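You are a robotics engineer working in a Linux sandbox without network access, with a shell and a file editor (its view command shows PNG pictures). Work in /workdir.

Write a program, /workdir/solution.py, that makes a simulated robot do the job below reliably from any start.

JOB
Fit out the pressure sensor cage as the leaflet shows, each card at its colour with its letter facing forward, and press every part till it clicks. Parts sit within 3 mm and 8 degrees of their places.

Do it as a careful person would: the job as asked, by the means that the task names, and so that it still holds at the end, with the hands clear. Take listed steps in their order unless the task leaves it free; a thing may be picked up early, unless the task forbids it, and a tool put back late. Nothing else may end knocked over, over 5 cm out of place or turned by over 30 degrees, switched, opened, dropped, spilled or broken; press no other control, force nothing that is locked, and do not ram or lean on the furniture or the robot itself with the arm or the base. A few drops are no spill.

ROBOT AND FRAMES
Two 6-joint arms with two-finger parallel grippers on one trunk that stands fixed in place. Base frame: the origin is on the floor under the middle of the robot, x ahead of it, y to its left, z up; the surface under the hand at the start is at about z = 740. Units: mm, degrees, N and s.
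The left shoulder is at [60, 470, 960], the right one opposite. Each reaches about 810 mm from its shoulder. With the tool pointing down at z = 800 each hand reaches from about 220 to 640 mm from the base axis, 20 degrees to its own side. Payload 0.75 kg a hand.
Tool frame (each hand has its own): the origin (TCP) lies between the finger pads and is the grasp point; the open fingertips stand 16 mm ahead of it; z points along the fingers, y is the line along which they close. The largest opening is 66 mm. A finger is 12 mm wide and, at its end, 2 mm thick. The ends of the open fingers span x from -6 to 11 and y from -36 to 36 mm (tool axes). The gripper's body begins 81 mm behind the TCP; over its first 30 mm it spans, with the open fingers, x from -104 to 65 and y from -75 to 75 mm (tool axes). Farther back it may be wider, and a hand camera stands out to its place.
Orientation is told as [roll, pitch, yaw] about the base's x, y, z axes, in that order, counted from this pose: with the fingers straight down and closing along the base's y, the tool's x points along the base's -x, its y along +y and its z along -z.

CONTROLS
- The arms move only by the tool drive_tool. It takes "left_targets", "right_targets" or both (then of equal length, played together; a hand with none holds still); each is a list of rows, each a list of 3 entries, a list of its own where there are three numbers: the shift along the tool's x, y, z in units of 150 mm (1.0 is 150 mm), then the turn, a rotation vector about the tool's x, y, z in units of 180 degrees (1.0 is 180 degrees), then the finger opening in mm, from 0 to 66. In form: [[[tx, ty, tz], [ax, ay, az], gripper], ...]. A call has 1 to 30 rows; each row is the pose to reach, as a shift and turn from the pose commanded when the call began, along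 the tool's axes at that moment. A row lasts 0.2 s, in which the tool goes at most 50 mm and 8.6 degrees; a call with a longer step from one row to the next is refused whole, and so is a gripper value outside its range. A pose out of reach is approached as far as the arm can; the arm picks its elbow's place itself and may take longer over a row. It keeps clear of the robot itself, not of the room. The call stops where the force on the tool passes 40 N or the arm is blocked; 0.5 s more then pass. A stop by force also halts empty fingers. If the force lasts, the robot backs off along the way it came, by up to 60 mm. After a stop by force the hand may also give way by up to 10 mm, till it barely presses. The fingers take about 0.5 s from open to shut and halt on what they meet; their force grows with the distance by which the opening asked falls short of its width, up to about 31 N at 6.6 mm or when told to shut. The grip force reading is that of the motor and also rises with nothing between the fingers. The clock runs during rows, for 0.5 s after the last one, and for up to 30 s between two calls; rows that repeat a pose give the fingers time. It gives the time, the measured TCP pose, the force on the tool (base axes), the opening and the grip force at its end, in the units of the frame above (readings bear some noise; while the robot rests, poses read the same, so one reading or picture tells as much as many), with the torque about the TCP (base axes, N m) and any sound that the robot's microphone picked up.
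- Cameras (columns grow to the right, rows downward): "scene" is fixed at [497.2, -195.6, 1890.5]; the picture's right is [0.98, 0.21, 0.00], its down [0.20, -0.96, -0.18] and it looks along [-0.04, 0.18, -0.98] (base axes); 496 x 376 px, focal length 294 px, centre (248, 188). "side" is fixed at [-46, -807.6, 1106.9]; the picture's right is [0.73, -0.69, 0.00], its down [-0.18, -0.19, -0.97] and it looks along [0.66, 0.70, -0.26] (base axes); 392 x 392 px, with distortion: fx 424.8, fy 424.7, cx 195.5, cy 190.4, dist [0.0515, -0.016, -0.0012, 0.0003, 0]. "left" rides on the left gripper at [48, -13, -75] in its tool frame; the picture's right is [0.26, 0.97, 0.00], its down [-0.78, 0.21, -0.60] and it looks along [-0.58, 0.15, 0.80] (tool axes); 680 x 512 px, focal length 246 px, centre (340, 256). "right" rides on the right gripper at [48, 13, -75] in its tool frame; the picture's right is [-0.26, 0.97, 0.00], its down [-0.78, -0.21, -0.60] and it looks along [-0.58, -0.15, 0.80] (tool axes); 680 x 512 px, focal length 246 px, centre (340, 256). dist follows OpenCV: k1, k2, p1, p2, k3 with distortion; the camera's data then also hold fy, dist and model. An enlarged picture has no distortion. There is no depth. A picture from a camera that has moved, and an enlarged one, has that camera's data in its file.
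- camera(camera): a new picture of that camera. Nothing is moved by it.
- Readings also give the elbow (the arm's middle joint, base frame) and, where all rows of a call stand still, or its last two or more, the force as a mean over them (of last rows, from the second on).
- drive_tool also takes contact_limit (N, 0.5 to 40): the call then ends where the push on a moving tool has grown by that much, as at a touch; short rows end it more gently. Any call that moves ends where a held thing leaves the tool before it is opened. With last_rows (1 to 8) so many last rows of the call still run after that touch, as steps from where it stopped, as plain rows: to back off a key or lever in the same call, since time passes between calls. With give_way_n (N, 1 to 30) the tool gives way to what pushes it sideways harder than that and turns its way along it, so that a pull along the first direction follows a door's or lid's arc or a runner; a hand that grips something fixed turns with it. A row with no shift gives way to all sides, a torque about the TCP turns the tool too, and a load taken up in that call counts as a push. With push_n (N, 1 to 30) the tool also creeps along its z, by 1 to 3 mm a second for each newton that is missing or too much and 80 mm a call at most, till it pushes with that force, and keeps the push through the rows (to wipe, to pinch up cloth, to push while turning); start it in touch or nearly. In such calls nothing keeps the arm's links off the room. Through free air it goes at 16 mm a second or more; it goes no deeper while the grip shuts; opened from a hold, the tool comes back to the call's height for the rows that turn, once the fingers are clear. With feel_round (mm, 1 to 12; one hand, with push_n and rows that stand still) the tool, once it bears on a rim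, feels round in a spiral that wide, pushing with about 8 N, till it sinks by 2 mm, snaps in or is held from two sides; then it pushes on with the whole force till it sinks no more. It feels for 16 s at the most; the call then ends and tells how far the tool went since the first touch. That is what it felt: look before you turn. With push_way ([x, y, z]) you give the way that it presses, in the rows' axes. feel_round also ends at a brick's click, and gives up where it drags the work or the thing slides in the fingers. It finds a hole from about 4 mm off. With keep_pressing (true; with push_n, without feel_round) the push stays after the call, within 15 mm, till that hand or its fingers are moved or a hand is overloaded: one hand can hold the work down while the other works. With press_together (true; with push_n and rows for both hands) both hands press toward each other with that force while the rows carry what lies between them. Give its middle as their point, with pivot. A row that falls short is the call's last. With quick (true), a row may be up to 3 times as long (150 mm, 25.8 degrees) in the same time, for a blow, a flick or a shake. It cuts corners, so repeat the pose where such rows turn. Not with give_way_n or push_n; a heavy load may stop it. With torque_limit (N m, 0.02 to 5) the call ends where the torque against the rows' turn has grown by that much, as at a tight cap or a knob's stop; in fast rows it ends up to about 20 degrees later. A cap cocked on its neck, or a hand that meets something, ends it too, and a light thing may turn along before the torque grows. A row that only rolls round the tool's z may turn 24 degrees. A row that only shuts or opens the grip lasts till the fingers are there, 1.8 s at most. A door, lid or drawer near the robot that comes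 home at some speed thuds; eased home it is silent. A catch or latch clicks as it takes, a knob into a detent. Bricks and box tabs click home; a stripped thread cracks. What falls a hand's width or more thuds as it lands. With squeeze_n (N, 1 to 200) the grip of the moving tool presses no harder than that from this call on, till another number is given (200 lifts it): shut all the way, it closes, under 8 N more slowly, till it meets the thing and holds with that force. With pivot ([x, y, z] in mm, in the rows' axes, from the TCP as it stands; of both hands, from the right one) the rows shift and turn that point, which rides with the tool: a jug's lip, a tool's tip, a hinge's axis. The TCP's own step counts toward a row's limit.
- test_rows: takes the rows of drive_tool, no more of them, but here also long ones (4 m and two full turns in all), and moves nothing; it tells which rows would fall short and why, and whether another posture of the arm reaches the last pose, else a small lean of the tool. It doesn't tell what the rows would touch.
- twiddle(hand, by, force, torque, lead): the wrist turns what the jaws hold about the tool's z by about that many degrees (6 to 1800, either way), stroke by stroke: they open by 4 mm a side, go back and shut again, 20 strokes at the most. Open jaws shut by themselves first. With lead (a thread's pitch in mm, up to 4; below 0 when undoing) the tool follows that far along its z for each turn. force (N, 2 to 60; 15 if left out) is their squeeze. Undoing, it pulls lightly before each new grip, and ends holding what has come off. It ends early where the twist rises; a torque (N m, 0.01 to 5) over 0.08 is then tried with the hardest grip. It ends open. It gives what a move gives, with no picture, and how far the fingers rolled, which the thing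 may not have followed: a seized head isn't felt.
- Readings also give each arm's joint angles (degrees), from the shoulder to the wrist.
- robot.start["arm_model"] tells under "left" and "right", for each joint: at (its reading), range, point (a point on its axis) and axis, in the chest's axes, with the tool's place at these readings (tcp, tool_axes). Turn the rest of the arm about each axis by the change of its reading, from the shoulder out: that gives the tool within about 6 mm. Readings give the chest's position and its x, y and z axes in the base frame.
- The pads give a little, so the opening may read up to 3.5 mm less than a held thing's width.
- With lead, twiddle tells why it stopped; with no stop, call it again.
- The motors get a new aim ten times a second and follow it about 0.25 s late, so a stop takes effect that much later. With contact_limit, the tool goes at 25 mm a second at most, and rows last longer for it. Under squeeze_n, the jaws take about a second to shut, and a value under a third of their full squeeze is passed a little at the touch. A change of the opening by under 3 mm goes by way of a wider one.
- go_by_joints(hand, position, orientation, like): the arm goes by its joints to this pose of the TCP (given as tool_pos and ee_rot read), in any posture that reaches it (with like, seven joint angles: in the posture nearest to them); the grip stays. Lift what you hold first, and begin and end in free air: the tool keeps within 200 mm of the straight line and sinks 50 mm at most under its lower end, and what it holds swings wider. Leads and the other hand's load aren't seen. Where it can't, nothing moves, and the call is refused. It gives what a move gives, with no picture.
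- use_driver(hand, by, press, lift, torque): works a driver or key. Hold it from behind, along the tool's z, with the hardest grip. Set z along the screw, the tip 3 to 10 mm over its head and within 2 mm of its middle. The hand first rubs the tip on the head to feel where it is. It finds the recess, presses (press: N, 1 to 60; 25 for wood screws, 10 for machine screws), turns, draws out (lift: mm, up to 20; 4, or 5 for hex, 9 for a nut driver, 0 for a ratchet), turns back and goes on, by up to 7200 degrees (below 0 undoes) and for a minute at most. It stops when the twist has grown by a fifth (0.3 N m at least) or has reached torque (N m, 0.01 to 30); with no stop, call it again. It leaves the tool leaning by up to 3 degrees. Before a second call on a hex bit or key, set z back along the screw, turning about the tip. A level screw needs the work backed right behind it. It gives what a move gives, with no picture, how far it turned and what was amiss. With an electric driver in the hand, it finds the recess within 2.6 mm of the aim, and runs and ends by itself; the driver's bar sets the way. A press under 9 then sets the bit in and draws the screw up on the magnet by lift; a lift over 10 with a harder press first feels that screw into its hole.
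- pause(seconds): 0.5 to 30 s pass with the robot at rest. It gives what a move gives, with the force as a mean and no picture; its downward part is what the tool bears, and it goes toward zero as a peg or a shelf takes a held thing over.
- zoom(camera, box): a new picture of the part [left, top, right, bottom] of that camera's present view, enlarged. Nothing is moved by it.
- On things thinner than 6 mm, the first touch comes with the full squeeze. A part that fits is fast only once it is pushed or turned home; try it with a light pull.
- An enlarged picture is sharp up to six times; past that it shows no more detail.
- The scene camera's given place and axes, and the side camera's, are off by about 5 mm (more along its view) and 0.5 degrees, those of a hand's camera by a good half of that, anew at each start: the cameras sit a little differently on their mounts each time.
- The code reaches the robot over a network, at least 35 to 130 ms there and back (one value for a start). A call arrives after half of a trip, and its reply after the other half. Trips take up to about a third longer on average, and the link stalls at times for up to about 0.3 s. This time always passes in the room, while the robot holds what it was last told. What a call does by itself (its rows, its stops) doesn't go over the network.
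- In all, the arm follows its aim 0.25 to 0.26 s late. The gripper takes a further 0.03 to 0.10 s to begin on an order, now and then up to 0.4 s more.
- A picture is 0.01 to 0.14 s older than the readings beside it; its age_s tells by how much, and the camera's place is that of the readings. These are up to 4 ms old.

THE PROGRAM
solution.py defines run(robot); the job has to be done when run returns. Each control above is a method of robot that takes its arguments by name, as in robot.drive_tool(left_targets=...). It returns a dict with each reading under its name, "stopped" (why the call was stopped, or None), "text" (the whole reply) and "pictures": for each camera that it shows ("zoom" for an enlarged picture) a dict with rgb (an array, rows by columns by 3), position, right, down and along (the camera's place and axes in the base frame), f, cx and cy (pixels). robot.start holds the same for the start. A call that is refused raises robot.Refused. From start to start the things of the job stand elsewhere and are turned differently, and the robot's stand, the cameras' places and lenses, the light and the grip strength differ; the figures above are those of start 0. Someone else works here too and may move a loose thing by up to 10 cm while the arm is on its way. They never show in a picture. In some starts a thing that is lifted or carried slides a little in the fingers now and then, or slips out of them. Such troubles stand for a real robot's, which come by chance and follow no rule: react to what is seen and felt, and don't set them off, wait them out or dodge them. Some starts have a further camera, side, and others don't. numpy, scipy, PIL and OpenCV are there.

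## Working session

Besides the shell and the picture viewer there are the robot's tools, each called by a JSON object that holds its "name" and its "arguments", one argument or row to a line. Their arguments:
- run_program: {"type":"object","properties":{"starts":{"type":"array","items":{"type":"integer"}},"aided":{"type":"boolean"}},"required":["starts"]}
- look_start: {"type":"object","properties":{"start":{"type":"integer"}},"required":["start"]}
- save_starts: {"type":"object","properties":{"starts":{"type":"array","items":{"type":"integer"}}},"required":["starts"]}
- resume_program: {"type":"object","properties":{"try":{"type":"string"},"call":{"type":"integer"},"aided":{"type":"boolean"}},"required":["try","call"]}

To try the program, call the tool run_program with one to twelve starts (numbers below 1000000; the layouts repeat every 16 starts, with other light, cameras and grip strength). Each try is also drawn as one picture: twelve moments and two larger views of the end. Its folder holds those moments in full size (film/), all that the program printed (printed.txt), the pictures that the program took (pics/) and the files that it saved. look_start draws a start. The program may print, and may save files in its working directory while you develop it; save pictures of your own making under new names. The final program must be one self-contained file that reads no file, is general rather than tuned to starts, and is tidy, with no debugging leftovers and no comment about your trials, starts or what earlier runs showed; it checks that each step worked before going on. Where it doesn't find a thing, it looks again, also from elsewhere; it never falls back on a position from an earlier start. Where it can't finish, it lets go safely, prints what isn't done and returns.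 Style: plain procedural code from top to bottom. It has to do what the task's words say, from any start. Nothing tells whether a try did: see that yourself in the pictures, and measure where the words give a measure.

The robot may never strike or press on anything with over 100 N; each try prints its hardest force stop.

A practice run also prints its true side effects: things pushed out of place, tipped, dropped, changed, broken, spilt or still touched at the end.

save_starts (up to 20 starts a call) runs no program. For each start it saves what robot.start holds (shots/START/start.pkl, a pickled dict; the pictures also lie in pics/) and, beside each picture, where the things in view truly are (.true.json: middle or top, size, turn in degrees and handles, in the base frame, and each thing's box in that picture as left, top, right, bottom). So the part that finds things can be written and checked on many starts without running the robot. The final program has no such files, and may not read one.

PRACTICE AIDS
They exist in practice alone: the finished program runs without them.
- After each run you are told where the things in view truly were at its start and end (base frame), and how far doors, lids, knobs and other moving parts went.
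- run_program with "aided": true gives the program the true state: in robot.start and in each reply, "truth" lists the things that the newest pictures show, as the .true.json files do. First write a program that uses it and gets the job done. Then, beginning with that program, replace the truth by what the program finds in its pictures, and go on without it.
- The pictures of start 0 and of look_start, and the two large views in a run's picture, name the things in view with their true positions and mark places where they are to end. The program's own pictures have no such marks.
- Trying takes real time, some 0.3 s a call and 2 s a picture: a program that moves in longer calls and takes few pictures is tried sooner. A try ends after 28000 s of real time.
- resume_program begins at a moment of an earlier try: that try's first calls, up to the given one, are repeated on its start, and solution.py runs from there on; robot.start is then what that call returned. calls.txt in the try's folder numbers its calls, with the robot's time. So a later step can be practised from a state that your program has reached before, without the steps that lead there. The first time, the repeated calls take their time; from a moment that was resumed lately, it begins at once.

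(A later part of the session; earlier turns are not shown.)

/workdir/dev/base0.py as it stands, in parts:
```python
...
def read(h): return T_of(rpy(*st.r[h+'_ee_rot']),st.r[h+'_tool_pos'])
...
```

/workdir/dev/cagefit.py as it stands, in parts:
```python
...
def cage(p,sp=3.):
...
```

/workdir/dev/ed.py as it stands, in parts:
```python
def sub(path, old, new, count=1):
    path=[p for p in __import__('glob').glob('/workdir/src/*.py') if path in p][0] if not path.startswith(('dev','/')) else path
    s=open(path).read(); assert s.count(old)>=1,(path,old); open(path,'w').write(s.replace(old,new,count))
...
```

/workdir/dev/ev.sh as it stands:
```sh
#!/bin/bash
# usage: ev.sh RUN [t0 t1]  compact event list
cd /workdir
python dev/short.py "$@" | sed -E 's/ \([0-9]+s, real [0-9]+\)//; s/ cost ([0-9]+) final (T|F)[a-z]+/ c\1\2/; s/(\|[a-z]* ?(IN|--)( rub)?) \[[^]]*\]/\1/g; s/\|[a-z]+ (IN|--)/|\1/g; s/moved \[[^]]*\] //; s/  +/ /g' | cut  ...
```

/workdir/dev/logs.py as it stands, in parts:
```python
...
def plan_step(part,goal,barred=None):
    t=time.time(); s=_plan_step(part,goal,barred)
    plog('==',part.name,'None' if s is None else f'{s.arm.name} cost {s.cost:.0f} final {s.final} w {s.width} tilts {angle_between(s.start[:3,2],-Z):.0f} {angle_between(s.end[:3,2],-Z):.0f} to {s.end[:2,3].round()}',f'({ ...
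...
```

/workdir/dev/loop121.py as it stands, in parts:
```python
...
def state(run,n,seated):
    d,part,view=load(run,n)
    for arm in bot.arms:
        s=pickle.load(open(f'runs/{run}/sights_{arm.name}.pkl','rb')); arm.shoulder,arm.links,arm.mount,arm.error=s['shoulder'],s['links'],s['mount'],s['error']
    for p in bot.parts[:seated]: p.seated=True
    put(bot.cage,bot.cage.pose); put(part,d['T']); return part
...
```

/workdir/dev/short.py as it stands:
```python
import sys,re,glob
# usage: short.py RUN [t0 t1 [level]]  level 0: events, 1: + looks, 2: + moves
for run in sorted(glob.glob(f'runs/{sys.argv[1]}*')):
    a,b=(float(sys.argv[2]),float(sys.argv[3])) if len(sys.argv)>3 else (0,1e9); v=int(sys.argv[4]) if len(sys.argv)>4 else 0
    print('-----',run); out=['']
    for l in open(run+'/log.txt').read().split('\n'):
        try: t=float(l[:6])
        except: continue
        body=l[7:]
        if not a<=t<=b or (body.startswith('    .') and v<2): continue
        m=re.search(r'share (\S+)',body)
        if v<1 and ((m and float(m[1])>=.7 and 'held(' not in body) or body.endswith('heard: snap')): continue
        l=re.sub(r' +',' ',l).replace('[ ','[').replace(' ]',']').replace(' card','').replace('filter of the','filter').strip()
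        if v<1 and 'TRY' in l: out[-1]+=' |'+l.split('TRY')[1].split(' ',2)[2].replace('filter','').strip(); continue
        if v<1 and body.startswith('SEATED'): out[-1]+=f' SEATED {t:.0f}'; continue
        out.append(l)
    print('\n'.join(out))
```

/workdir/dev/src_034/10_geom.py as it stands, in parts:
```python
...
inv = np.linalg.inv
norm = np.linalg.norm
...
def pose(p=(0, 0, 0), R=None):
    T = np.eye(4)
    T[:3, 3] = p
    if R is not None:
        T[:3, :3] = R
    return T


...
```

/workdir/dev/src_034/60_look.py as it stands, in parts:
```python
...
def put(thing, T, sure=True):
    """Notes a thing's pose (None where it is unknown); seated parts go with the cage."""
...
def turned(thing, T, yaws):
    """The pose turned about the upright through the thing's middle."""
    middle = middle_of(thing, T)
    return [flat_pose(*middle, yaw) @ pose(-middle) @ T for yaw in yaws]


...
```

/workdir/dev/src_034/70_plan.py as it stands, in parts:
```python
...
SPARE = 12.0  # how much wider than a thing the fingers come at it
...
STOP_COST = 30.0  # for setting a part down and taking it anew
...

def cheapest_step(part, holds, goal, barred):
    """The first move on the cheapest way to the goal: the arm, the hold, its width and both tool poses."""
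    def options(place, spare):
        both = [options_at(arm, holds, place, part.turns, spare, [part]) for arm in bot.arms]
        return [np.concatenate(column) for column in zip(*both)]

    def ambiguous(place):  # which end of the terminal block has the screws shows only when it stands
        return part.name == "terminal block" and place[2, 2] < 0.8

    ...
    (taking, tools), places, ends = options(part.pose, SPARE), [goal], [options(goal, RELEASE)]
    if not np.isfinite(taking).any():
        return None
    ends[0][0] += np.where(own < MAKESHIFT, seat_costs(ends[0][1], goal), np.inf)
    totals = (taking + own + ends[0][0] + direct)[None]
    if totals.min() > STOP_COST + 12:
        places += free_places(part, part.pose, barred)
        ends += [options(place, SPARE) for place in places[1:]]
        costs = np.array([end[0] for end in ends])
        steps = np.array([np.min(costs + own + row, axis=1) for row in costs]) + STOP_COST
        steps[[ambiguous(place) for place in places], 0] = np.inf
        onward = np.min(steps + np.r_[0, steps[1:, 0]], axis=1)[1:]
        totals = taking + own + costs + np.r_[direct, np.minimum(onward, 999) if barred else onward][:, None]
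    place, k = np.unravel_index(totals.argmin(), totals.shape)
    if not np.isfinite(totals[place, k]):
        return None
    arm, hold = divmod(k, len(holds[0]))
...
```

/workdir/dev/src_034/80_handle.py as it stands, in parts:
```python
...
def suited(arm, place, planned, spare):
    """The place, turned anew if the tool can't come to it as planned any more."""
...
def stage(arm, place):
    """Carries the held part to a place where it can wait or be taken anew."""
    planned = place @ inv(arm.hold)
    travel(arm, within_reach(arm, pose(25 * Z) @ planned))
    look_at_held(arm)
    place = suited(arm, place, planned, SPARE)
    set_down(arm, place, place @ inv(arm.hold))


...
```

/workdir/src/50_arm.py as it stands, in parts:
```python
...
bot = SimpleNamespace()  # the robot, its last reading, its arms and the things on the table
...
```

```bash
cd /workdir && cat src/40_parts.py dev/loop121.py dev/replay.py dev/ed.py
```

```text
# ---------------------------------------------------------------- the things of the job

RGB = {"red": (190, 40, 35), "yellow": (220, 180, 25), "green": (35, 140, 65), "blue": (30, 70, 185),
       "orange": (215, 95, 30), "purple": (105, 50, 150), "board": (70, 105, 140), "brass": (170, 130, 55)}
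# What the colours look like from above, beside a table of grey 140.
SHADE = {"red": (129, 35, 32), "yellow": (163, 136, 31), "green": (33, 94, 52), "blue": (33, 62, 138),
         "orange": (180, 92, 45), "purple": (92, 58, 135), "board": (66, 88, 114), "black": (34, 36, 40),
         "white": (195, 199, 207), "grey": (100, 107, 122)}
HUE = {name: hue_of(rgb) for name, rgb in RGB.items()}
DARK, BRIGHT = -np.ones(3) / 2.6, np.ones(3) / 2.6


@lru_cache(maxsize=None)
def finger_model(opening):
    """Both fingers in the tool frame, as stacked boxes that hide what lies behind them."""
    model = new_model(2.0)
    for side in (-1, 1):
        def across(*ys):
            return side * (opening / 2 + np.array(ys))
        for z in np.arange(16.0, -58, -5.3):
            back = 20.5 - z
            add_box(model, (-2 - 0.365 * back, 9 + 0.2 * back), across(0.1 * back - 0.9, min(2.4 + 0.445 * back, 27)),
                    (z - 5.6, z), edges=False)
        add_box(model, (10, 25), across(4.5, 27), (-59, -38), edges=False)
        add_box(model, (10, 28.5), across(5, 27), (-57, -44), edges=False)
        add_box(model, (-22, 22), across(5, 28), (-80, -57), edges=False)
    return model


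# The cage's frame: on the table under the plate's middle, x toward its back, y to the left.
SLOT_X, PLATE_TOP, RACK_TOP = 7.3, 14.0, 34.8
SLOT_Y = {"red": 70.05, "yellow": 37.05, "green": 4.0, "blue": -29.0, "black": -66.05}
PIN_X, PIN_Y, COLLAR_TOP, PIN_TOP = -16.9, 93.0, 39.8, 51.5
SOCKET_Y, SOCKET_TOP, HOLDER_TOP = 120.2, 25.7, 31.3
CARD_TOP, NIPPLE_X, BOARD_TOP = 66.0, 12.0, 8.0


def cage_model():
    model = new_model(3.5)
    add_box(model, (-55.2, 55.2), (-140, 140), (0.5, PLATE_TOP), rounding=1.4)
    rack = (PLATE_TOP, RACK_TOP)
    add_box(model, (-33, -27.5), (-100, 100), rack)
    add_box(model, (42.4, 48.1), (-100, 100), rack)
    ends = [100]
    for name, y in SLOT_Y.items():
        half = 13.75 if name == "black" else 9.75
        ends += [y + half, y - half]
        add_label(model, (-44.3, y, PLATE_TOP + 0.1), 8.15 * X, (half + 1.1) * Y, hue=HUE.get(name, DARK), weight=1.5)
        for side in (-1, 1):
            strip = [(x, y + 4 * side, PLATE_TOP + 0.1) for x in (-16, 30)]
            model["marks"].append(line_rows(*strip, Z, 1e-3 * side * Y, 3.5, hue=DARK, weight=0.5))
    for wall in np.reshape(ends + [-100], (6, 2)):
        add_box(model, (-27.5, 42.4), wall, rack)
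    socket = (PLATE_TOP, SOCKET_TOP)
    for side in (-1, 1):
        add_box(model, SLOT_X + side * np.array([16.9, 21.1]), (SOCKET_Y - 13, SOCKET_Y + 13), socket)
        add_box(model, (SLOT_X - 16.9, SLOT_X + 16.9), SOCKET_Y + side * np.array([8.75, 13]), socket)
        add_tube(model, PIN_X, side * PIN_Y, (RACK_TOP, COLLAR_TOP), 5.7, weight=0.6)
        add_tube(model, PIN_X, side * PIN_Y, (COLLAR_TOP, PIN_TOP - 0.6), 3.0, rounding=1.0, weight=0.6)
    add_tube(model, SLOT_X, -SOCKET_Y, (PLATE_TOP, HOLDER_TOP), 10.35, hue=DARK)
    add_spot(model, SLOT_X, -SOCKET_Y, HOLDER_TOP + 0.1, 4.6, hue=DARK)
    return finish_model(model)


def board_model(side):
    """The left board (side 1) has rails for the cards, the right one pegs and a block."""
    model = new_model(5.0)
    add_box(model, (-120, 120), (-130, 130), (0, BOARD_TOP), rounding=1.0, hue=HUE["board"])
    add_label(model, (-110.5, 0, BOARD_TOP + 0.1), 6.2 * X, 55 * Y, weight=0.5)
    if side > 0:
        for y in (113, 87, 63, 37, 13, -13, -37, -63, -85, -119):
            add_box(model, (-14, 34), (y - 2, y + 2), (BOARD_TOP, 20), edges=False)
    else:
        add_box(model, (-77, -53), (-67, -43), (BOARD_TOP, 26), edges=False)
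        for y in (90, 30, -30, -90):
            add_box(model, (2.5, 7.5), (y - 2.5, y + 2.5), (BOARD_TOP, 15), edges=False)
    return finish_model(model)


# The parts' frames: at the middle of the foot, with the axes that they have in the cage.


def card_model(colour):
    model = new_model(2.0)
    half, look = (13, {"hue": DARK, "rounding": 2.2}) if colour == "black" else (9, {"hue": HUE[colour], "rounding": 1.7})
    add_box(model, (-34, 34), (-half, half), (0, 26), **look)
    add_box(model, (-10, 34), (-half, half), (18, CARD_TOP), **look)
    add_label(model, (-10.1, 0, 51), 10 * Z, 7 * Y, hue=BRIGHT)
    if colour == "black":
        add_spot(model, 2, 0, CARD_TOP + 0.3, 2, hue=HUE["green"])
        add_spot(model, 12, 0, CARD_TOP + 0.3, 2, hue=HUE["orange"])
    else:
        add_tube(model, NIPPLE_X, 0, (CARD_TOP, CARD_TOP + 8), 3, rounding=0.7)
    return finish_model(model)


def bar_model():
    model = new_model(3.0)
    add_box(model, (-7, 7), (-104, 104), (0, 8.2))
    add_box(model, (-5.8, 5.8), (-12.7, 12.7), (7.2, 33.5), rounding=2.3, hue=DARK, weight=2.0)
    for side in (-1, 1):
        add_spot(model, 0, side * PIN_Y, 8.25, 3.65)
    rows = finish_model(model)["rows"]
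    rows[(np.abs(rows[:, 1]) > 103.9) | (norm(rows[:, 9:12], axis=1) < 0.5), 16] = 5  # the ends and the holes tell most
    return model


@lru_cache(maxsize=None)
def filter_model():
    model = new_model(1.2)
    add_tube(model, 0, 0, (0, 11.3), 6.55)
    add_tube(model, 0, 0, (11.3, 21.6), 10.5, rounding=0.5)
    add_tube(model, 0, 0, (21.6, 24.5), (10, 2.85), weight=0.3)
    add_tube(model, 0, 0, (24.5, 27.8), 2.85, weight=0.5)
    add_tube(model, 0, 0, (27.8, 33.4), (3.45, 2.3), weight=0.5)
    return finish_model(model)


def terminal_model():
    model = new_model(1.5)
    add_box(model, (-16, 16), (-8, 8), (0, 35.7), rounding=1.6, hue=HUE["orange"])
    for x in (-9.5, 0, 9.5):
        add_spot(model, x, 0, 36.15, 3, hue=-HUE["orange"])
    return finish_model(model)


def fuse_model():
    model = new_model(1.2)
    add_tube(model, 0, 0, (0, 16), 4, weight=0.5)
    add_tube(model, 0, 0, (16, 34), 9.5, rounding=1.0, hue=HUE["purple"])
    return finish_model(model)


def tip_model():
    """The outlines of the wide open fingers' tips, as the hand's camera sees them."""
    model = new_model(1.5)
    front, edge, rear = np.array([(8.52, 33, 15.39), (8.32, 34.79, 15.39), (-1.33, 32.83, 14.96)])
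    heel, knuckle, middle = np.array([(-23.19, 38.96, -45), (15.83, 51.58, -22.4), (0, 41, -12)])
    for side in (-1, 1):
        for a, b in ((front, rear), (rear, heel), (edge, knuckle), (edge, front)):
            a, b, inner = np.array([a, b, middle]) * (1, side, 1)
            face = unit(np.array([48, 0, -75]) - a)
            out = unit(np.cross(b - a, face))
            out *= np.sign(out @ (a - inner))
            model["rows"].append(line_rows(a, b, face, 1e-3 * out, np.sqrt(norm(b - a) / 3), hue=DARK))
    return finish_model(model)


def new_thing(name, model, colour, **more):
    usual = {"pose": None, "last": np.array([400.0, 0, 740]), "sure": False, "seated": False, "side": 0,
             "hints": [], "holds": None, "makeshifts": None, "vain_drags": [], "big": model["radius"] > 140,
             "turns": [0], "rests": [np.eye(4)]}
    return SimpleNamespace(name=name, model=model, colour=colour, **{**usual, **more})


def new_part(name, model, colour, seat, depth, force, grips, rests, turns=(0,)):
    """A part goes depth mm into its seat (cage frame) under that force, and looks the same after each of its turns.

    A grip is the point between the pads, the closing axis, the width and a cost.
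    A rest is a turn from upright in which the part can lie.
    """
    rests = [pose(R=turn(v)) for v in [0 * Z] + rests]
    rests = [pose(-Z * apply(T, model["corners"])[:, 2].min()) @ T for T in rests]
    return new_thing(name, model, colour, seat=flat_pose(*seat), depth=depth, force=force, grips=grips,
                     rests=rests, turns=list(turns))


def new_parts():
    """The parts in the leaflet's order."""
    parts, round_part = [], range(0, 360, 15)
    for colour, y in SLOT_Y.items():
        thickness = 26 if colour == "black" else 18
        grips = [((8, 0, 58), Y, thickness, 0), ((12, 0, 56), X, 44, 12), ((-20, 0, 13), Z, 26, 25),
                 ((-20, 0, 13), Y, thickness, 25), ((22, 0, 16), Y, thickness, 25)]
        parts.append(new_part(colour + " card", card_model(colour), colour, (SLOT_X, y, PLATE_TOP),
                              RACK_TOP - PLATE_TOP, 24, grips, [90 * X, -90 * X, 90 * Y]))
    grips = [((0, 0, 23), Y, 25.4, 0), ((0, 0, 23), X, 11.6, 6), ((0, 45, 4), X, 14, 25), ((0, -45, 4), X, 14, 25)]
    parts.append(new_part("lock bar", bar_model(), "black", (PIN_X, 0, COLLAR_TOP), PIN_TOP - COLLAR_TOP, 22,
                          grips, [92 * Y], (0, 180)))
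    for colour in list(SLOT_Y)[:4]:
        seat = SLOT_X + NIPPLE_X, SLOT_Y[colour], PLATE_TOP + CARD_TOP
        parts.append(new_part(f"filter of the {colour} card", filter_model(), "white", seat, 8, 13,
                              [((0, 0, 16.5), Y, 21, 0)], [90 * Y], round_part))
    grips = [((0, 0, 26), Y, 16, 0), ((0, 0, 26), X, 32, 3)]
    parts.append(new_part("terminal block", terminal_model(), "orange", (SLOT_X, SOCKET_Y, PLATE_TOP),
                          SOCKET_TOP - PLATE_TOP, 17, grips, [90 * X, 90 * Y, 180 * X], (0, 180)))
    parts.append(new_part("fuse carrier", fuse_model(), "purple", (SLOT_X, -SOCKET_Y, HOLDER_TOP - 16), 16, 19,
                          [((0, 0, 26), Y, 19, 0), ((0, 0, 22), Y, 19, 4)], [90 * Y, 180 * Y], round_part))
    return parts
import pickle,glob,json,time
exec(open('dev/replay.py').read())
np.set_printoptions(precision=1,suppress=True,linewidth=200)
def state(run,n,seated):
    d,part,view=load(run,n)
    for arm in bot.arms:
        s=pickle.load(open(f'runs/{run}/sights_{arm.name}.pkl','rb')); arm.shoulder,arm.links,arm.mount,arm.error=s['shoulder'],s['links'],s['mount'],s['error']
    for p in bot.parts[:seated]: p.seated=True
    put(bot.cage,bot.cage.pose); put(part,d['T']); return part
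if __name__=='__main__':
    part=state('038_start121',96,10); goal=bot.cage.pose@part.seat
    print('cage',bot.cage.pose[:3,3],yaw_of(bot.cage.pose))
    holds=part.holds=holds_on(part.model,part.grips)
    def options(place, spare):
        both = [options_at(arm, holds, place, part.turns, spare, [part]) for arm in bot.arms]
        return [np.concatenate(column) for column in zip(*both)]
    own=np.tile(holds[2],2); taking,tools=options(part.pose,SPARE)
    places=[goal]+free_places(part,part.pose); ends=[options(goal,RELEASE)]+[options(p,SPARE) for p in places[1:]]
    ends[0][0]+=seat_costs(ends[0][1],goal); costs=np.array([e[0] for e in ends])
    steps=np.array([np.min(costs+own+row,axis=1) for row in costs])+30
    first=(taking+own+costs).min(1)
    for i,p in enumerate(places):
        up=p[2,2]>.8
        via=[(steps[i,j]+steps[j,0],j) for j in range(1,len(places)) if places[j][2,2]>.8]
        print(i,p[:2,3],'up' if up else 'lie',round(np.degrees(np.arctan2(p[1,1],p[0,1]))),'first %.0f'%first[i],'to goal %.0f'%steps[i,0],'via',np.round(min(via))) if np.isfinite(min(via)[0]) or np.isfinite(first[i]) and up else None
    i=min((i for i in range(1,len(places)) if places[i][2,2]<.8),key=lambda i:first[i]+min(steps[i,j]+steps[j,0] for j in range(1,len(places)) if places[j][2,2]>.8))
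    j=min((j for j in range(1,len(places)) if places[j][2,2]>.8),key=lambda j:steps[i,j]+steps[j,0]); k=np.argmin(costs[i]+costs[j]+own)
    print(i,j,k,costs[i,k],costs[j,k],taking[k],to_six(inv(places[i])@part.pose))
    arm=bot.arms[k//len(holds[0])]
    for T in (ends[i][1][k],ends[j][1][k]): print(arm.name,T[:3,3],joints_of(arm,T),angle_between(T[:3,2],-Z),span_of(arm,T),room_at(arm,T,swept_points(28),[part]))
exec(open('dev/lib.py').read())
def load(run,n):
    """restores bot state and view of a note"""
    run=glob.glob(f'runs/{run}*')[0]; s=int(run.split('start')[1])%16
    set_up(SimpleNamespace(start=pickle.load(open(f'shots/{s}/start.pkl','rb'))))
    d=pickle.load(open(f'{run}/note{n:03d}.pkl','rb'))
    for t in bot.things: t.pose=d['things'].get(t.name)
    b=[t for t in bot.boards]
    truth=json.load(open(f'shots/{s}/pics/000_scene.true.json'))['things']
    for t in truth:
        if t['name']=='parts board': bot.boards[int(t['centre'][1]<0)].pose=flat_pose(*t['centre'][:2],TABLE,t['yaw']+90)
    thing=[t for t in bot.things if t.name==d['name']][0]
    view=dict(rgb=d['rgb'].astype(np.float32),f=d['f'],c=d['c'],pose=d['cam'],covers=[(finger_model(d.get('gap',66)),P) for _,P in d['covers'][:1]])
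    return d,thing,view
def sub(path, old, new, count=1):
    path=[p for p in __import__('glob').glob('/workdir/src/*.py') if path in p][0] if not path.startswith(('dev','/')) else path
    s=open(path).read(); assert s.count(old)>=1,(path,old); open(path,'w').write(s.replace(old,new,count))
def swap(path, name, new):
    import re
    path=[p for p in __import__('glob').glob('/workdir/src/*.py') if path in p][0]
    s=open(path).read(); m=re.search(r'^def '+name+r'\(.*?(?=^\S|\Z)',s,re.S|re.M) if False else re.search(r'^def '+name+r'\([^\n]*\n(?:[ \t][^\n]*\n|\n(?=[ \t]))*',s,re.M)
    open(path,'w').write(s[:m.start()]+new.strip('\n')+'\n'+s[m.end():] if new else s[:m.start()]+s[m.end():].lstrip('\n'))
```

```bash
cd /workdir && cat > dev/e1.py <<'EOF'
exec(open('dev/ed.py').read())
sub('40_', '"vain_drags": [], "big"', '"vain_drags": [], "stops": [], "big"')
sub('70_', '''def cheapest_step(part, holds, goal, barred):''', '''def stops_at(part, place):
    """How often the part has been set down at this place already, with the same side up."""
    return sum(norm((stop - place)[:2, 3]) < 20 and abs((stop - place)[2, 2]) < 0.5 for stop in part.stops)


def cheapest_step(part, holds, goal, barred):''')
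sub('70_', '''        costs = np.array([end[0] for end in ends])''', '''        costs = np.array([end[0] + STOP_COST * stops_at(part, place) ** 2 / 2 for end, place in zip(ends, places)])''')
sub('80_', '''    place = suited(arm, place, planned, SPARE)
    set_down''', '''    place = suited(arm, place, planned, SPARE)
    arm.held.stops.append(place)
    set_down''')
EOF
python dev/e1.py && grep -n "stops" src/*.py && cat dev/lib.py && dev/ev.sh 038_start121 | tail -70
```

```text
src/40_parts.py:152:             "hints": [], "holds": None, "makeshifts": None, "vain_drags": [], "stops": [], "big": model["radius"] > 140,
src/70_plan.py:111:def stops_at(part, place):
src/70_plan.py:113:    return sum(norm((stop - place)[:2, 3]) < 20 and abs((stop - place)[2, 2]) < 0.5 for stop in part.stops)
src/70_plan.py:134:        costs = np.array([end[0] + STOP_COST * stops_at(part, place) ** 2 / 2 for end, place in zip(ends, places)])
src/80_handle.py:132:    arm.held.stops.append(place)
import glob,json,pickle,os,sys,time
_here='/workdir/dev'
for _f in sorted(glob.glob(_here+'/../src/[0-9]*.py')): exec(compile(open(_f).read(),_f,'exec'))
from PIL import Image
np.set_printoptions(precision=2,suppress=True,linewidth=170)
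def loadpic(f):
    d=json.load(open(f[:-4]+'.json')); d={k:(np.array(v) if isinstance(v,list) else v) for k,v in d.items()}
    d['rgb']=np.array(Image.open(f).convert('RGB')); return d
def campose(p):
    R=Rotation.from_matrix(np.stack([p['right'],p['down'],p['along']],1)).as_matrix(); return pose(p['position'],R)
def rpy(r): return Rotation.from_euler('xyz',r,degrees=True).as_matrix()@DOWN
def draw(view,items,others=(),s=1,gamma=.7):
    im=(255*(view['rgb']/255)**gamma).astype(np.uint8)
    im=cv2.resize(im,None,fx=s,fy=s,interpolation=cv2.INTER_CUBIC)
    for k,(m,T) in enumerate(items):
        _,px,n,hue,w=visible_edges(view,m,T,[o for j,o in enumerate(items) if j!=k]+list(others))
        for (u,v),hh in zip((px+.5)*s-.5,hue):
            cv2.circle(im,(int(round(u*16)),int(round(v*16))),14,(255,0,255) if hh.any() else (0,255,0),-1,cv2.LINE_AA,4)
    return im
def sheet(ims,out='dev/m.png',cols=3,scale=1):
    h=max(i.shape[0] for i in ims); w=max(i.shape[1] for i in ims)
    W=Image.new('RGB',(w*min(cols,len(ims)),h*((len(ims)+cols-1)//cols)))
    for k,i in enumerate(ims): W.paste(Image.fromarray(i),(k%cols*w,k//cols*h))
    W.resize((int(W.width*scale),int(W.height*scale)),Image.LANCZOS).save(out)
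def shots(run):
    out=[]
    for tag,r,p,c in pickle.load(open(f'{run}/log.pkl','rb')):
        if 'left_tool_pos' in r: last=r
        if tag=='cam': hand=list(p)[0]
        if p: out.append(dict(file=f"{run}/pics/{r['files'][0]}",hand=hand,kind=list(p)[0],r=last,cmd=c[hand] if hand in c else None,truth=r.get('truth')))
    return out
----- runs/038_start121

5.5 #0 FIND scene cage:[583 1 766] parts :[567 314 750] parts :[584 -309 753] red ca:[578 364 785] yellow:[576 264 785] green :[579 414 785] blue c:[577 314 785] black :[632 198 782] lock b:[418 -446 
5.5 mount left True [-1.02 -0.05 -2.89]
45.6 calib left True 6 1.4 [-0.13 0.55 0.26 0.2 -2.3 3.01]
49.5 mount right True [4.27 3.27 -3.87]
73.1 calib right True 6 0.7 [-0.9 0.37 -0.44 1.24 0.67 -2.47]
77.1 #13 FIND scene
83.1 INSPECTED fuse carrier (array([495., -148., 755.]), array([0.02, 0.01, 1.]))
83.1 == fuse carrier right c30F w 19.0 tilts 1 0 to [348. -298.]
156.7 #19 look(0.33) cage share 0.33 at [341.5 1.5 740.2] up 1.0
161.7 INSPECTED cage (array([362., 7., 765.]), array([-0.01, -0. , 1.]))
165.9 INSPECTED red (array([580., 365., 786.]), array([0., -0., 1.]))
165.9 == red left c1T w 18.0 tilts 0 0 to [359. 80.]
180.2 TROUBLE the red slipped
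184.7 #23 FIND scene red ca:[577 363 785]
191.3 INSPECTED red (array([579., 364., 786.]), array([0., 0., 1.]))
191.3 == red left c1T w 18.0 tilts 0 0 to [359. 80.] |IN SEATED 218
221.8 INSPECTED yellow (array([577., 265., 786.]), array([0., -0., 1.]))
221.8 == yellow left c13T w 44.0 tilts 0 0 to [369. 45.] |IN SEATED 254
257.1 INSPECTED green (array([582., 414., 786.]), array([0., -0., 1.]))
257.1 == green left c14T w 44.0 tilts 0 0 to [379. 14.] |IN rub SEATED 298
300.5 INSPECTED blue (array([579., 315., 785.]), array([0. , -0.01, 1.]))
300.5 == blue left c14T w 44.0 tilts 5 5 to [390. -17.] |IN SEATED 332
334.6 INSPECTED black (array([634., 198., 781.]), array([0. , -0.01, 1.]))
334.6 == black left c69F w 44.0 tilts 19 20 to [357. 300.]
377.5 INSPECTED black (array([343., 304., 775.]), array([-0.02, 0.03, 1.]))
377.5 == black left c18T w 44.0 tilts 13 15 to [400. -50.] |IN rub SEATED 412
418.3 INSPECTED lock bar (array([415., -442., 757.]), array([-0.01, -0. , 1.]))
418.3 == lock bar right c8T w 25.4 tilts 10 11 to [341. 0.] |IN SEATED 456
465.4 INSPECTED filter red (array([521., -193., 766.]), array([0.02, 0.01, 1.]))
465.4 == filter red right c7T w 21.0 tilts 21 20 to [360. 81.] |-- rub |-- rub |--
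505.9 LIFT OUT |IN rub SEATED 522
525.6 INSPECTED filter yellow (array([545., -303., 766.]), array([0.01, 0. , 1.]))
525.6 == filter yellow right c4T w 21.0 tilts 16 15 to [372. 50.] |IN SEATED 552
554.6 INSPECTED filter green (array([403., -202., 757.]), array([0., 0., 1.]))
554.6 == filter green right c3T w 21.0 tilts 10 10 to [382. 19.] |-- rub |IN SEATED 590
593.1 INSPECTED filter blue (array([694., -302., 766.]), array([0.02, 0.01, 1.]))
593.1 == filter blue right c12T w 21.0 tilts 21 20 to [391. -14.]
608.2 #84 held(0.77) filter blue share 0.80 at [391.5 -14.8 869.9] up 1.0 |IN SEATED 622
625.5 INSPECTED terminal block (array([728., -407., 756.]), array([-1. , 0.01, 0.]))
625.5 == terminal block right c153F w 16.0 tilts 35 35 to [336. -234.]
682.6 INSPECTED terminal block (array([334., -235., 757.]), array([1. , 0.01, 0.]))
682.6 == terminal block right c136F w 16.0 tilts 0 0 to [330. -225.]
721.4 INSPECTED terminal block (array([335., -234., 757.]), array([-1. , -0.01, 0.]))
721.4 == terminal block right c136F w 16.0 tilts 0 0 to [330. -225.]
763.4 INSPECTED terminal block (array([336., -234., 757.]), array([-1. , -0.01, 0.]))
763.4 == terminal block right c136F w 16.0 tilts 0 0 to [330. -225.]
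801.5 INSPECTED terminal block (array([334., -235., 757.]), array([-1. , -0.01, 0.]))
801.5 == terminal block right c136F w 16.0 tilts 0 0 to [330. -225.]
840.8 INSPECTED terminal block (array([336., -234., 757.]), array([-1. , -0.01, 0.]))
840.8 == terminal block right c136F w 16.0 tilts 1 0 to [330. -225.]
878.7 INSPECTED terminal block (array([335., -236., 757.]), array([-1. , -0.01, 0.]))
878.7 == terminal block right c136F w 16.0 tilts 0 0 to [330. -225.]
914.2 INSPECTED terminal block (array([334., -235., 758.]), array([-1. , -0.01, 0.]))
914.2 == terminal block right c136F w 16.0 tilts 0 0 to [330. -225.]
949.6 INSPECTED terminal block (array([335., -236., 757.]), array([-1. , -0.01, 0.]))
949.6 == terminal block right c136F w 16.0 tilts 1 0 to [330. -225.]
983.4 INSPECTED terminal block (array([334., -235., 757.]), array([-1. , -0.01, 0.]))
983.4 == terminal block right c136F w 16.0 tilts 0 0 to [330. -225.]
1019.6 INSPECTED terminal block (array([334., -236., 757.]), array([-1. , -0.01, 0.]))
1019.6 == terminal block right c136F w 16.0 tilts 0 0 to [330. -225.]
1056.1 INSPECTED terminal block (array([334., -235., 757.]), array([-1. , -0.01, 0.]))
1056.1 == terminal block right c136F w 16.0 tilts 0 0 to [330. -225.]
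1113.2 CAGE False True (array([-155., 24.]), 3)
1129.5 CAGE False True (array([-78., 22.]), -9)
1145.0 CAGE False True (array([3., 9.]), -11)
1145.0 CAGE True True (array([3., 9.]), -11)
```

```bash
cd /workdir && cat src/30_vision.py && cat dev/logs.py
```

```text
# ---------------------------------------------------------------- fitting models to pictures
# A view is a picture with its lens; poses of things are given in the camera's frame here.


def make_view(picture):
    rgb = cv2.GaussianBlur(picture["rgb"].astype(np.float32), (0, 0), 0.8)
    return {"rgb": rgb, "f": picture["f"], "c": np.array([picture["cx"], picture["cy"]]) - 0.5}


def project(view, points):
    return view["c"] + view["f"] * points[..., :2] / np.maximum(points[..., 2:], 1.0)


def visible_edges(view, model, T, others=()):
    """Edge samples of the model at T that show in the view: points (model frame), pixels, normals, hues, weights."""
    points, out, hue, weight = outline(model, inv(T)[:3, 3])
    in_camera = apply(T, points)
    pixels = project(view, in_camera)
    normals = unit(project(view, apply(T, points + 0.01 * out)) - pixels)
    height, width = view["rgb"].shape[:2]
    seen = np.all((pixels > 4) & (pixels < (width - 5, height - 5)), 1) & (in_camera[:, 2] > 15)
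    for other, place in others:
        back = inv(place)
        nearer = in_camera[seen] - 0.5 * unit(in_camera[seen])
        seen[seen] = ~hidden_by(other, apply(back, nearer), back[:3, 3])
    return points[seen], pixels[seen], normals[seen], hue[seen], weight[seen]


def edge_peaks(view, pixels, normals, hue, reach):
    """Offsets (pixels, along the normals) and strengths (0 to 1) of the edges near each sample."""
    steps = np.arange(-reach - 2, reach + 3, dtype=np.float32)
    profile = 0
    for side in (-1.3, 0, 1.3):
        at = pixels[:, None] + steps[:, None] * normals[:, None] + side * (normals[:, None, ::-1] * (1, -1))
        profile = profile + cv2.remap(view["rgb"], at.astype(np.float32), None, cv2.INTER_LINEAR,
                                      borderMode=cv2.BORDER_REPLICATE) / 3
    outer, inner = profile[:, 2:], profile[:, :-2]
    change = (inner - outer) / (0.5 * (inner + outer) + 25)
    tinted = norm(hue, axis=1)[:, None] > 0
    strength = np.where(tinted, 1.5 * np.einsum("nlc,nc->nl", change, hue), norm(change, axis=2) / 1.7)
    sharp = norm(inner - outer, axis=2)
    before, middle, after = sharp[:, :-2], sharp[:, 1:-1], sharp[:, 2:]
    peak = (middle >= before) & (middle > after)
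    offsets = steps[2:-2] + np.where(peak, 0.5 * (before - after) / np.minimum(before - 2 * middle + after, -1e-6), 0)
    strength = np.maximum(strength[:, 1:-1] - 0.008, 0) * peak
    return offsets, strength / (strength + 0.06)


def pixel_jacobian(view, T, points, normals):
    """How each sample moves along its normal for a small shift and turn in the model's frame."""
    p = apply(T, points)
    along = view["f"] / p[:, 2:] * np.c_[normals, -np.sum(normals * p[:, :2], 1) / p[:, 2]] @ T[:3, :3]
    return np.c_[along, np.radians(np.cross(points, along))]


def fit_pose(view, model, T, prior, spread, reach, others=()):
    """Pulls the model's edges onto the picture's edges, from reach (mm) away at the most.

    The pose is held near the prior by its covariance (spread). Gives the pose, the information matrix
    of the picture alone, the share of edges that were found, their weight, and the evidence, which grows with both.
    """
    stiffness = inv(spread)
    for stage in (1.0, 0.45, 0.2, 0.0):
        points, pixels, normals, hue, weight = visible_edges(view, model, T, others)
        if len(points) < 6:
            return SimpleNamespace(pose=T, information=np.zeros((6, 6)), share=0.0, weight=0.0, evidence=-np.inf)
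        scale = view["f"] / np.median(apply(T, points)[:, 2])
        finest = max(0.8, 0.16 * scale)
        width = max(finest, 0.5 * stage * reach * scale)
        offsets, strength = edge_peaks(view, pixels, normals, hue, int(2.5 * width) + 2)
        for shrink in (1.0, 1.0, 0.8, 0.65, 0.5):
            now = np.sum((project(view, apply(T, points)) - pixels) * normals, 1)
            sigma = max(finest, width * shrink)
            gaps = offsets - now[:, None]
            likely = strength * np.exp(-0.5 * (gaps / sigma) ** 2)
            mass = likely.sum(1)
            gap = np.sum(likely * gaps, 1) / (mass + 1e-9)
            trust = weight * mass / (mass + 0.25) / (6 * max(sigma, 0.25 * scale) ** 2)
            J = pixel_jacobian(view, T, points, normals)
            information = J.T @ (trust[:, None] * J)
            pull = J.T @ (trust * gap) - stiffness @ to_six(inv(prior) @ T)
            T = T @ from_six(np.linalg.solve(information + stiffness, pull))
    total = weight.sum()
    share = weight @ np.minimum(likely.max(1) / 0.3, 1) / total * min(1, len(points) / 40)
    return SimpleNamespace(pose=T, information=information, share=share, weight=total, evidence=(share - 0.55) * total)


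def likeliest(fits):
    return max(fits, key=lambda fit: fit.evidence)


def response_maps(view, hues, shrink):
    """Edge strength for each hue and each of 16 directions, on a reduced picture."""
    small = cv2.resize(view["rgb"], None, fx=1 / shrink, fy=1 / shrink, interpolation=cv2.INTER_AREA)
    logs = np.log(small + 25)
    gx, gy = (cv2.Sobel(logs, cv2.CV_32F, *d, scale=0.25) for d in ((1, 0), (0, 1)))
    maps = {}
    for key, hue in enumerate(hues):
        a, b = (1.5 * g @ hue.astype(np.float32) if hue.any() else g.mean(2) for g in (gx, gy))
        size = np.hypot(a, b) + 1e-6
        for k in range(16):
            along = -(a * np.float32(np.cos(k * np.pi / 8)) + b * np.float32(np.sin(k * np.pi / 8))) / size
            along = np.maximum(along, 0) if hue.any() else np.abs(along)
            value = along ** 6 * size / (size + 0.08)
            maps[key, k] = cv2.GaussianBlur(cv2.dilate(value, np.ones((2, 2), np.uint8)), (3, 3), 0.7)
    return maps


def search_pose(view, model, guesses, span, others, grain):
    """Slides each guess (base frame) on its level by up to span mm, to where it suits the picture; gives the best first."""
    camera, centre = view["pose"], model["bounds"].mean(0)
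    scale = view["f"] / max(apply(inv(camera) @ guesses[0], centre)[2], 20)
    shrink = max(1.0, grain * scale)
    reach = int(span * scale / shrink) + 1
    hues = np.unique(np.vstack([PLAIN, model["rows"][:, 13:16]]), axis=0)
    maps = {key: np.pad(m, reach + 1, constant_values=0.1) for key, m in response_maps(view, hues, shrink).items()}
    away = np.hypot(*np.mgrid[-reach:reach + 1, -reach:reach + 1]) / reach
    results = []
    for guess, T in zip(guesses, inv(camera) @ guesses):
        _, pixels, normals, hue, weight = visible_edges(view, model, T, others)
        if len(pixels) < 8:
            continue
        chosen = slice(None, None, len(pixels) // 400 + 1)
        cells = ((pixels[chosen] + 0.5) / shrink).astype(int) + 1
        bins = np.round(np.arctan2(normals[chosen, 1], normals[chosen, 0]) * 8 / np.pi).astype(int) % 16
        keys = np.argmin(norm(hue[chosen, None] - hues, axis=2), 1)
        score = np.zeros(away.shape, np.float32)
        for (u, v), k, key, w in zip(cells, bins, keys, weight[chosen]):
            score += np.float32(w) * maps[key, k][v:v + 2 * reach + 1, u:u + 2 * reach + 1]
        score *= (1 - 0.1 * away ** 2) / weight[chosen].sum()
        row, column = np.unravel_index(score.argmax(), score.shape)
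        middle = apply(T, centre)
        shift = np.array([column - reach, row - reach, 0]) * shrink * middle[2] / view["f"]
        before, after = np.array([middle, middle + shift]) @ camera[:3, :3].T
        results.append((score.max() * weight.sum() ** 0.4, pose(after * before[2] / after[2] - before) @ guess))
    return [T for _, T in sorted(results, key=lambda pair: -pair[0])]


import pickle,time,os,traceback
np.set_printoptions(precision=2,suppress=True,linewidth=200)
def plog(*a): print(f"{bot.reading['time_s']:6.1f}",*a,file=open('log.txt','a'))
DEV=SimpleNamespace(view=None,fit=None,rim=None,n=0,real=time.time())
_ask=ask
def ask(control,**kw):
    r=_ask(control,**kw)
    extra=[l for l in r['text'].split('\n') if l.startswith(('heard','stopped')) or 'out of reach' in l]
    if extra: plog('  !',control,*[e[:110] for e in extra])
    return r
_drive=drive
def drive(arm,aims,free=True,**kw):
    a0,q0=arm.aim,read_joints(arm)
    try: return _drive(arm,aims,free,**kw)
    finally:
        pickle.dump((arm.name,a0,q0,np.array(aims),arm.aim,read_joints(arm),sensed(arm,'wrist_force'),free,arm.held is not None,__import__('sys')._getframe(1).f_code.co_name),open('joints.pkl','ab'))
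        q=read_joints(arm); more=''
        if DEV.rim is not None and arm.held is not None:
            m=miss_of(arm,DEV.rim,arm.hold[:3,3]); r=unit((DEV.rim[:3,3]-arm.shoulder)*(1,1,0))
            more=f'miss {np.array([m@r,m@np.cross(Z,r),m[2],turn_of(tool_pose(arm)@inv(DEV.rim))[2]])}'
        import sys
        f=sys._getframe(1); names=[]
        while f and len(names)<2: names.append(f.f_code.co_name); f=f.f_back
        plog('    .',arm.name[0],'/'.join(names),len(aims),tool_pose(arm)[:3,3].round(1),'F',sensed(arm,'wrist_force'),'w',gap_of(arm),more,*(['sag',(arm.aim-q-arm.slack).round(1)] if free and names[1] in('travel','back_off') else []))
def note(*a):
    try: _note(*a)
    except Exception as e: plog('LOGERR',repr(e))
def _note(kind,thing,T,share,was):
    view=DEV.view; d=np.r_[T[:3,3]-was[:3,3],turn_of(T@inv(was))]
    pickle.dump(dict(kind=kind,name=thing.name,rgb=view['rgb'].astype(np.uint8),f=view['f'],c=view['c'],cam=view['pose'],T=T,was=was,t=bot.reading['time_s'],
        covers=[(None,P) for m,P in view['covers']],things={t.name:t.pose for t in bot.things}),open(f'note{DEV.n:03d}.pkl','wb'))
    plog(f'#{DEV.n}',kind,thing.name,f'share {share:.2f} moved',d.round(1),'at',T[:3,3].round(1),'up',T[2,2].round(2)); DEV.n+=1
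_hand_view=hand_view
def hand_view(*a): DEV.view=_hand_view(*a); return DEV.view
_fit_pose=fit_pose
def fit_pose(*a,**k): r=_fit_pose(*a,**k); DEV.shares.append(r.share); DEV.fits.append(r); return r
DEV.fits=[]
DEV.shares=[]
_look_at=look_at
def look_at(arm,thing,span=12,view=None):
    was=thing.pose; DEV.fits=[]; ok=_look_at(arm,thing,span,view); DEV.view=view or DEV.view; fit=likeliest(DEV.fits)
    note('look' if len(DEV.fits)==1 else f'look({DEV.fits[0].share:.2f})',thing,fit.pose,fit.share,was); return ok
_look_at_held=look_at_held
def look_at_held(arm,view=None):
    was=tool_pose(arm)@arm.hold; DEV.shares=[]; ok=_look_at_held(arm,view); DEV.view=view or DEV.view
    note('held' if DEV.shares[0]>.8 else f'held({DEV.shares[0]:.2f})',arm.held,tool_pose(arm)@arm.hold,max(DEV.shares),was); return ok
_recognise=recognise
def recognise(view,thing,spot,span):
    r=_recognise(view,thing,spot,span)
    if __import__('sys')._getframe(1).f_code.co_name=='inspect': note('inspect',thing,r.pose,r.share,r.pose if thing.pose is None else thing.pose)
    elif r.share>.45: plog('    . find',thing.name,f'{r.share:.2f}',r.pose[:3,3].round(),round(r.pose[2,2],1))
    DEV.fits=[]
    return r
_recognise_fallen=recognise_fallen
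def recognise_fallen(view,thing,spot,span):
    r=_recognise_fallen(view,thing,spot,span); DEV.view=view; note('fallen',thing,r.pose,r.share,r.pose if thing.pose is None else thing.pose); DEV.fits=[]; return r
_inspect=inspect
def inspect(thing,spot):
    _inspect(thing,spot); plog('  INSPECTED',thing.name,None if thing.pose is None else (middle_of(thing).round(),thing.pose[2,:3].round(2)))
_find_things=find_things
def find_things(view):
    gone=[t for t in bot.things if t.pose is None]; _find_things(view); DEV.n+=1
    pickle.dump(dict(view={**view,'rgb':view['rgb'].astype(np.uint8),'covers':[(None,P) for m,P in view['covers']]},gone=[t.name for t in gone],things=[(t.name,t.pose,t.seated) for t in bot.things],
        reading={k:v for k,v in bot.reading.items() if k!='pictures'}),open(f'find{DEV.n-1:03d}.pkl','wb'))
    plog(f'#{DEV.n-1} FIND','hand' if view['covers'] else 'scene',*[f'{t.name[:6]}:{None if t.pose is None else middle_of(t).round().astype(int)}' for t in gone])
_add_sight=add_sight
def add_sight(arm,thing,T,information):
    note('sight',thing,T,DEV.fits[-1].share,thing.pose)
    r=_add_sight(arm,thing,T,information); plog('    . sight',arm.name,thing.name,np.round(r,1)); DEV.misfit=r
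    pickle.dump(dict(sights=arm.sights,shoulder=arm.shoulder,links=arm.links,mount=arm.mount,error=arm.error),open(f'sights_{arm.name}.pkl','wb')); return r
_calibrate=calibrate
def calibrate(arm,board): r=_calibrate(arm,board); plog('calib',arm.name,r,len(arm.sights),round(DEV.misfit,1),arm.error[:6]); return r
_plan_step=plan_step
def plan_step(part,goal,barred=None):
    t=time.time(); s=_plan_step(part,goal,barred)
    plog('==',part.name,'None' if s is None else f'{s.arm.name} cost {s.cost:.0f} final {s.final} w {s.width} tilts {angle_between(s.start[:3,2],-Z):.0f} {angle_between(s.end[:3,2],-Z):.0f} to {s.end[:2,3].round()}',f'({time.time()-t:.0f}s, real {time.time()-DEV.real:.0f})'); return s
_enter=enter
def enter(arm,rim,reach):
    DEV.rim=rim; DEV.rub=''; r=_enter(arm,rim,reach); m=miss_of(arm,rim,arm.hold[:3,3]); d=unit((rim[:3,3]-arm.shoulder)*(1,1,0))
    plog('  TRY',arm.held.name[:6],'IN' if r else '--',DEV.rub,np.array([m@d,m@np.cross(Z,d),m[2]]).round(1)); return r
_rub=rub
def rub(*a): DEV.rub='rub'; return _rub(*a)
_finish_seat=finish_seat
def finish_seat(arm): part=arm.held; DEV.rim=None; _finish_seat(arm); plog('SEATED' if part.seated else 'NOT SEATED',part.name)
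_thumb=thumb
def thumb(part,f): n=bot.clicks; _thumb(part,f); plog('THUMB',part.name,f,bot.clicks-n); return True
_drag=drag
def drag(part): a=part.last; plog('DRAG',part.name); _drag(part); plog('DRAGGED',(part.last-a).round())
_measure_mount=measure_mount
def measure_mount(arm,pic): r=_measure_mount(arm,pic); plog('mount',arm.name,r,(arm.mount-MOUNT[arm.name])[:3,3]); return r
_lift_out=lift_out
def lift_out(*a): plog('  LIFT OUT'); _lift_out(*a)
_learn_sag=learn_sag
def learn_sag(arm):
    a=arm.aim; _learn_sag(arm)
    if np.abs(a-arm.aim).max()>.05: plog('    . RESYNC',arm.name,(a-arm.aim).round(2))
_Trouble=Trouble
class Trouble(_Trouble):
    def __init__(s,m): DEV.rim=None; plog('TROUBLE',m); super().__init__(m)
_pcb=push_cage_back
def push_cage_back():
    r=_pcb(); c=bot.cage.pose
    plog('CAGE',r,bot.cage.sure,None if c is None else ((c-bot.home)[:2,3].round(),round(yaw_of(c)))); return r
```

```bash
cd /workdir && cat > dev/loop121b.py <<'EOF'
exec(open('dev/loop121.py').read().split("if __name__")[0])
part=state('038_start121',96,10); goal=bot.cage.pose@part.seat
def show(T): return T[:3,3].round(), T[:3,2].round(1), T[:3,0].round(1)
print('now',*show(part.pose))
for start in range(3):
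    t=time.time(); s=plan_step(part,goal); place=s.end@inv(s.hold)
    print(start,s.arm.name,round(s.cost),s.final,'to',*show(place),round(time.time()-t,1))
    part.stops.append(place)
rng=np.random.default_rng(0)
for trial in range(3):
    part=state('038_start121',96,10); print('--')
    for k in range(8):
        s=plan_step(part,goal); place=s.end@inv(s.hold)
        print(k,s.arm.name,round(s.cost),s.final,'to',*show(place))
        if s.final: break
        part.stops.append(place); put(part,turned(part,pose((*rng.normal(0,3,2),0))@place,[rng.normal(0,2)])[0])
EOF
OMP_NUM_THREADS=1 timeout 550 python dev/loop121b.py
```

```text
now [ 344. -250.  757.] [-0.5  0.9  0. ] [ 0.  0. -1.]
0 right 136 False to [ 345. -250.  756.] [-0.5  0.9  0. ] [-0.  0. -1.] 11.0
1 right 139 False to [ 395. -300.  740.] [0. 0. 1.] [-0. -1.  0.] 10.6
2 right 139 False to [ 345. -250.  740.] [ 0. -0.  1.] [-1.  0.  0.] 10.8
--
0 right 136 False to [ 345. -250.  756.] [-0.5  0.9  0. ] [-0.  0. -1.]
1 right 139 False to [ 320. -350.  756.] [ 0.9 -0.5  0. ] [ 0. -0. -1.]
2 right 108 False to [470.  25. 740.] [0. 0. 1.] [ 0.  1. -0.]
3 left 30 True to [333. 124. 754.] [-0. -0.  1.] [-0.9 -0.3 -0. ]
--
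0 right 136 False to [ 345. -250.  756.] [-0.5  0.9  0. ] [-0.  0. -1.]
1 right 139 False to [ 320. -350.  756.] [ 0.9 -0.5  0. ] [ 0. -0. -1.]
2 right 108 False to [470.  25. 740.] [0. 0. 1.] [ 0.  1. -0.]
3 left 33 True to [333. 124. 754.] [-0. -0.  1.] [0.9 0.3 0. ]
--
0 right 136 False to [ 345. -250.  756.] [-0.5  0.9  0. ] [-0.  0. -1.]
1 left 87 False to [345. 300. 740.] [ 0. -0.  1.] [-0.5 -0.9  0. ]
2 left 15 True to [333. 124. 754.] [-0. -0.  1.] [0.9 0.3 0. ]
```

```bash
cd /workdir && dev/ev.sh 038_start120 | tail -42 | cut -c1-200
```

```text
894.4 #126 held(0.64) fuse carrier share 0.66 at [354.6 -87.6 869.] up 1.0
896.9 #128 held(0.68) fuse carrier share 0.71 at [356.6 -80. 787.9] up 1.0 |IN
905.3 #130 held(0.63) fuse carrier share 0.66 at [350.3 -86. 755.2] up 1.0
905.3 LIFT OUT
910.5 #132 held(0.66) fuse carrier share 0.66 at [352.9 -85.5 866.5] up 1.0
913.0 #134 held(0.74) fuse carrier share 0.74 at [356.6 -79.4 788.1] up 1.0 |IN
918.7 #136 held(0.66) fuse carrier share 0.68 at [345.9 -90.8 754.3] up 1.0
918.7 LIFT OUT
923.8 #138 held(0.70) fuse carrier share 0.70 at [349.4 -84.6 868.7] up 1.0
926.5 #140 held(0.73) fuse carrier share 0.74 at [355.1 -79.7 788.2] up 1.0 |IN
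933.0 #142 held(0.73) fuse carrier share 0.74 at [350.2 -85.1 754.5] up 1.0
933.0 LIFT OUT
937.7 #144 held(0.73) fuse carrier share 0.73 at [351. -85.1 868.] up 1.0
940.2 #146 held(0.76) fuse carrier share 0.76 at [353.4 -79.3 788.6] up 1.0 |IN
950.6 #148 held(0.75) fuse carrier share 0.76 at [350.7 -86. 754.3] up 1.0
950.6 LIFT OUT
955.5 #150 held(0.70) fuse carrier share 0.70 at [351.7 -84.8 869.6] up 1.0
958.3 #152 held(0.76) fuse carrier share 0.76 at [355. -78.9 788.8] up 1.0 |IN
965.0 #154 held(0.74) fuse carrier share 0.76 at [350.2 -86.2 754.4] up 1.0
965.0 LIFT OUT
970.0 #156 held(0.75) fuse carrier share 0.75 at [349.5 -86. 867.6] up 1.0
972.7 #158 held(0.76) fuse carrier share 0.76 at [354.5 -78.4 788.6] up 1.0 |IN
980.0 #160 held(0.73) fuse carrier share 0.73 at [349.4 -85.6 754.7] up 1.0
980.0 LIFT OUT
985.0 #162 held(0.72) fuse carrier share 0.72 at [350.3 -84.2 869.2] up 1.0
987.8 #164 held(0.74) fuse carrier share 0.74 at [355.1 -79.2 791.8] up 1.0 |IN
993.6 #166 held(0.74) fuse carrier share 0.78 at [350. -86.6 757.7] up 1.0
993.6 LIFT OUT
998.6 #168 held(0.75) fuse carrier share 0.76 at [349.3 -85. 866.4] up 1.0
1001.1 #170 held(0.73) fuse carrier share 0.74 at [354.3 -78.8 789.2] up 1.0 |IN
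1007.7 #172 held(0.75) fuse carrier share 0.75 at [353.3 -84.9 760.2] up 1.0
1020.5 TROUBLE the fingers did not get round the fuse carrier
1027.3 TROUBLE the fingers did not get round the fuse carrier
1034.8 TROUBLE the fingers did not get round the fuse carrier
1034.8 NOT SEATED fuse carrier
1041.0 INSPECTED fuse carrier (array([354., -85., 788.]), array([0.01, -0.02, -1.]))
1041.0 == fuse carrier right c110F w 19.0 tilts 55 35 to [353. -314.]
1101.0 INSPECTED fuse carrier (array([350., -319., 748.]), array([1. , 0. , -0.02]))
1101.0 == fuse carrier right c49T w 19.0 tilts 41 50 to [363. -89.] |IN SEATED 1160
1184.0 CAGE False True (array([-129., -5.]), 3)
1202.0 CAGE False True (array([8., 3.]), 3)
1202.0 CAGE True True (array([8., 3.]), 3)
```

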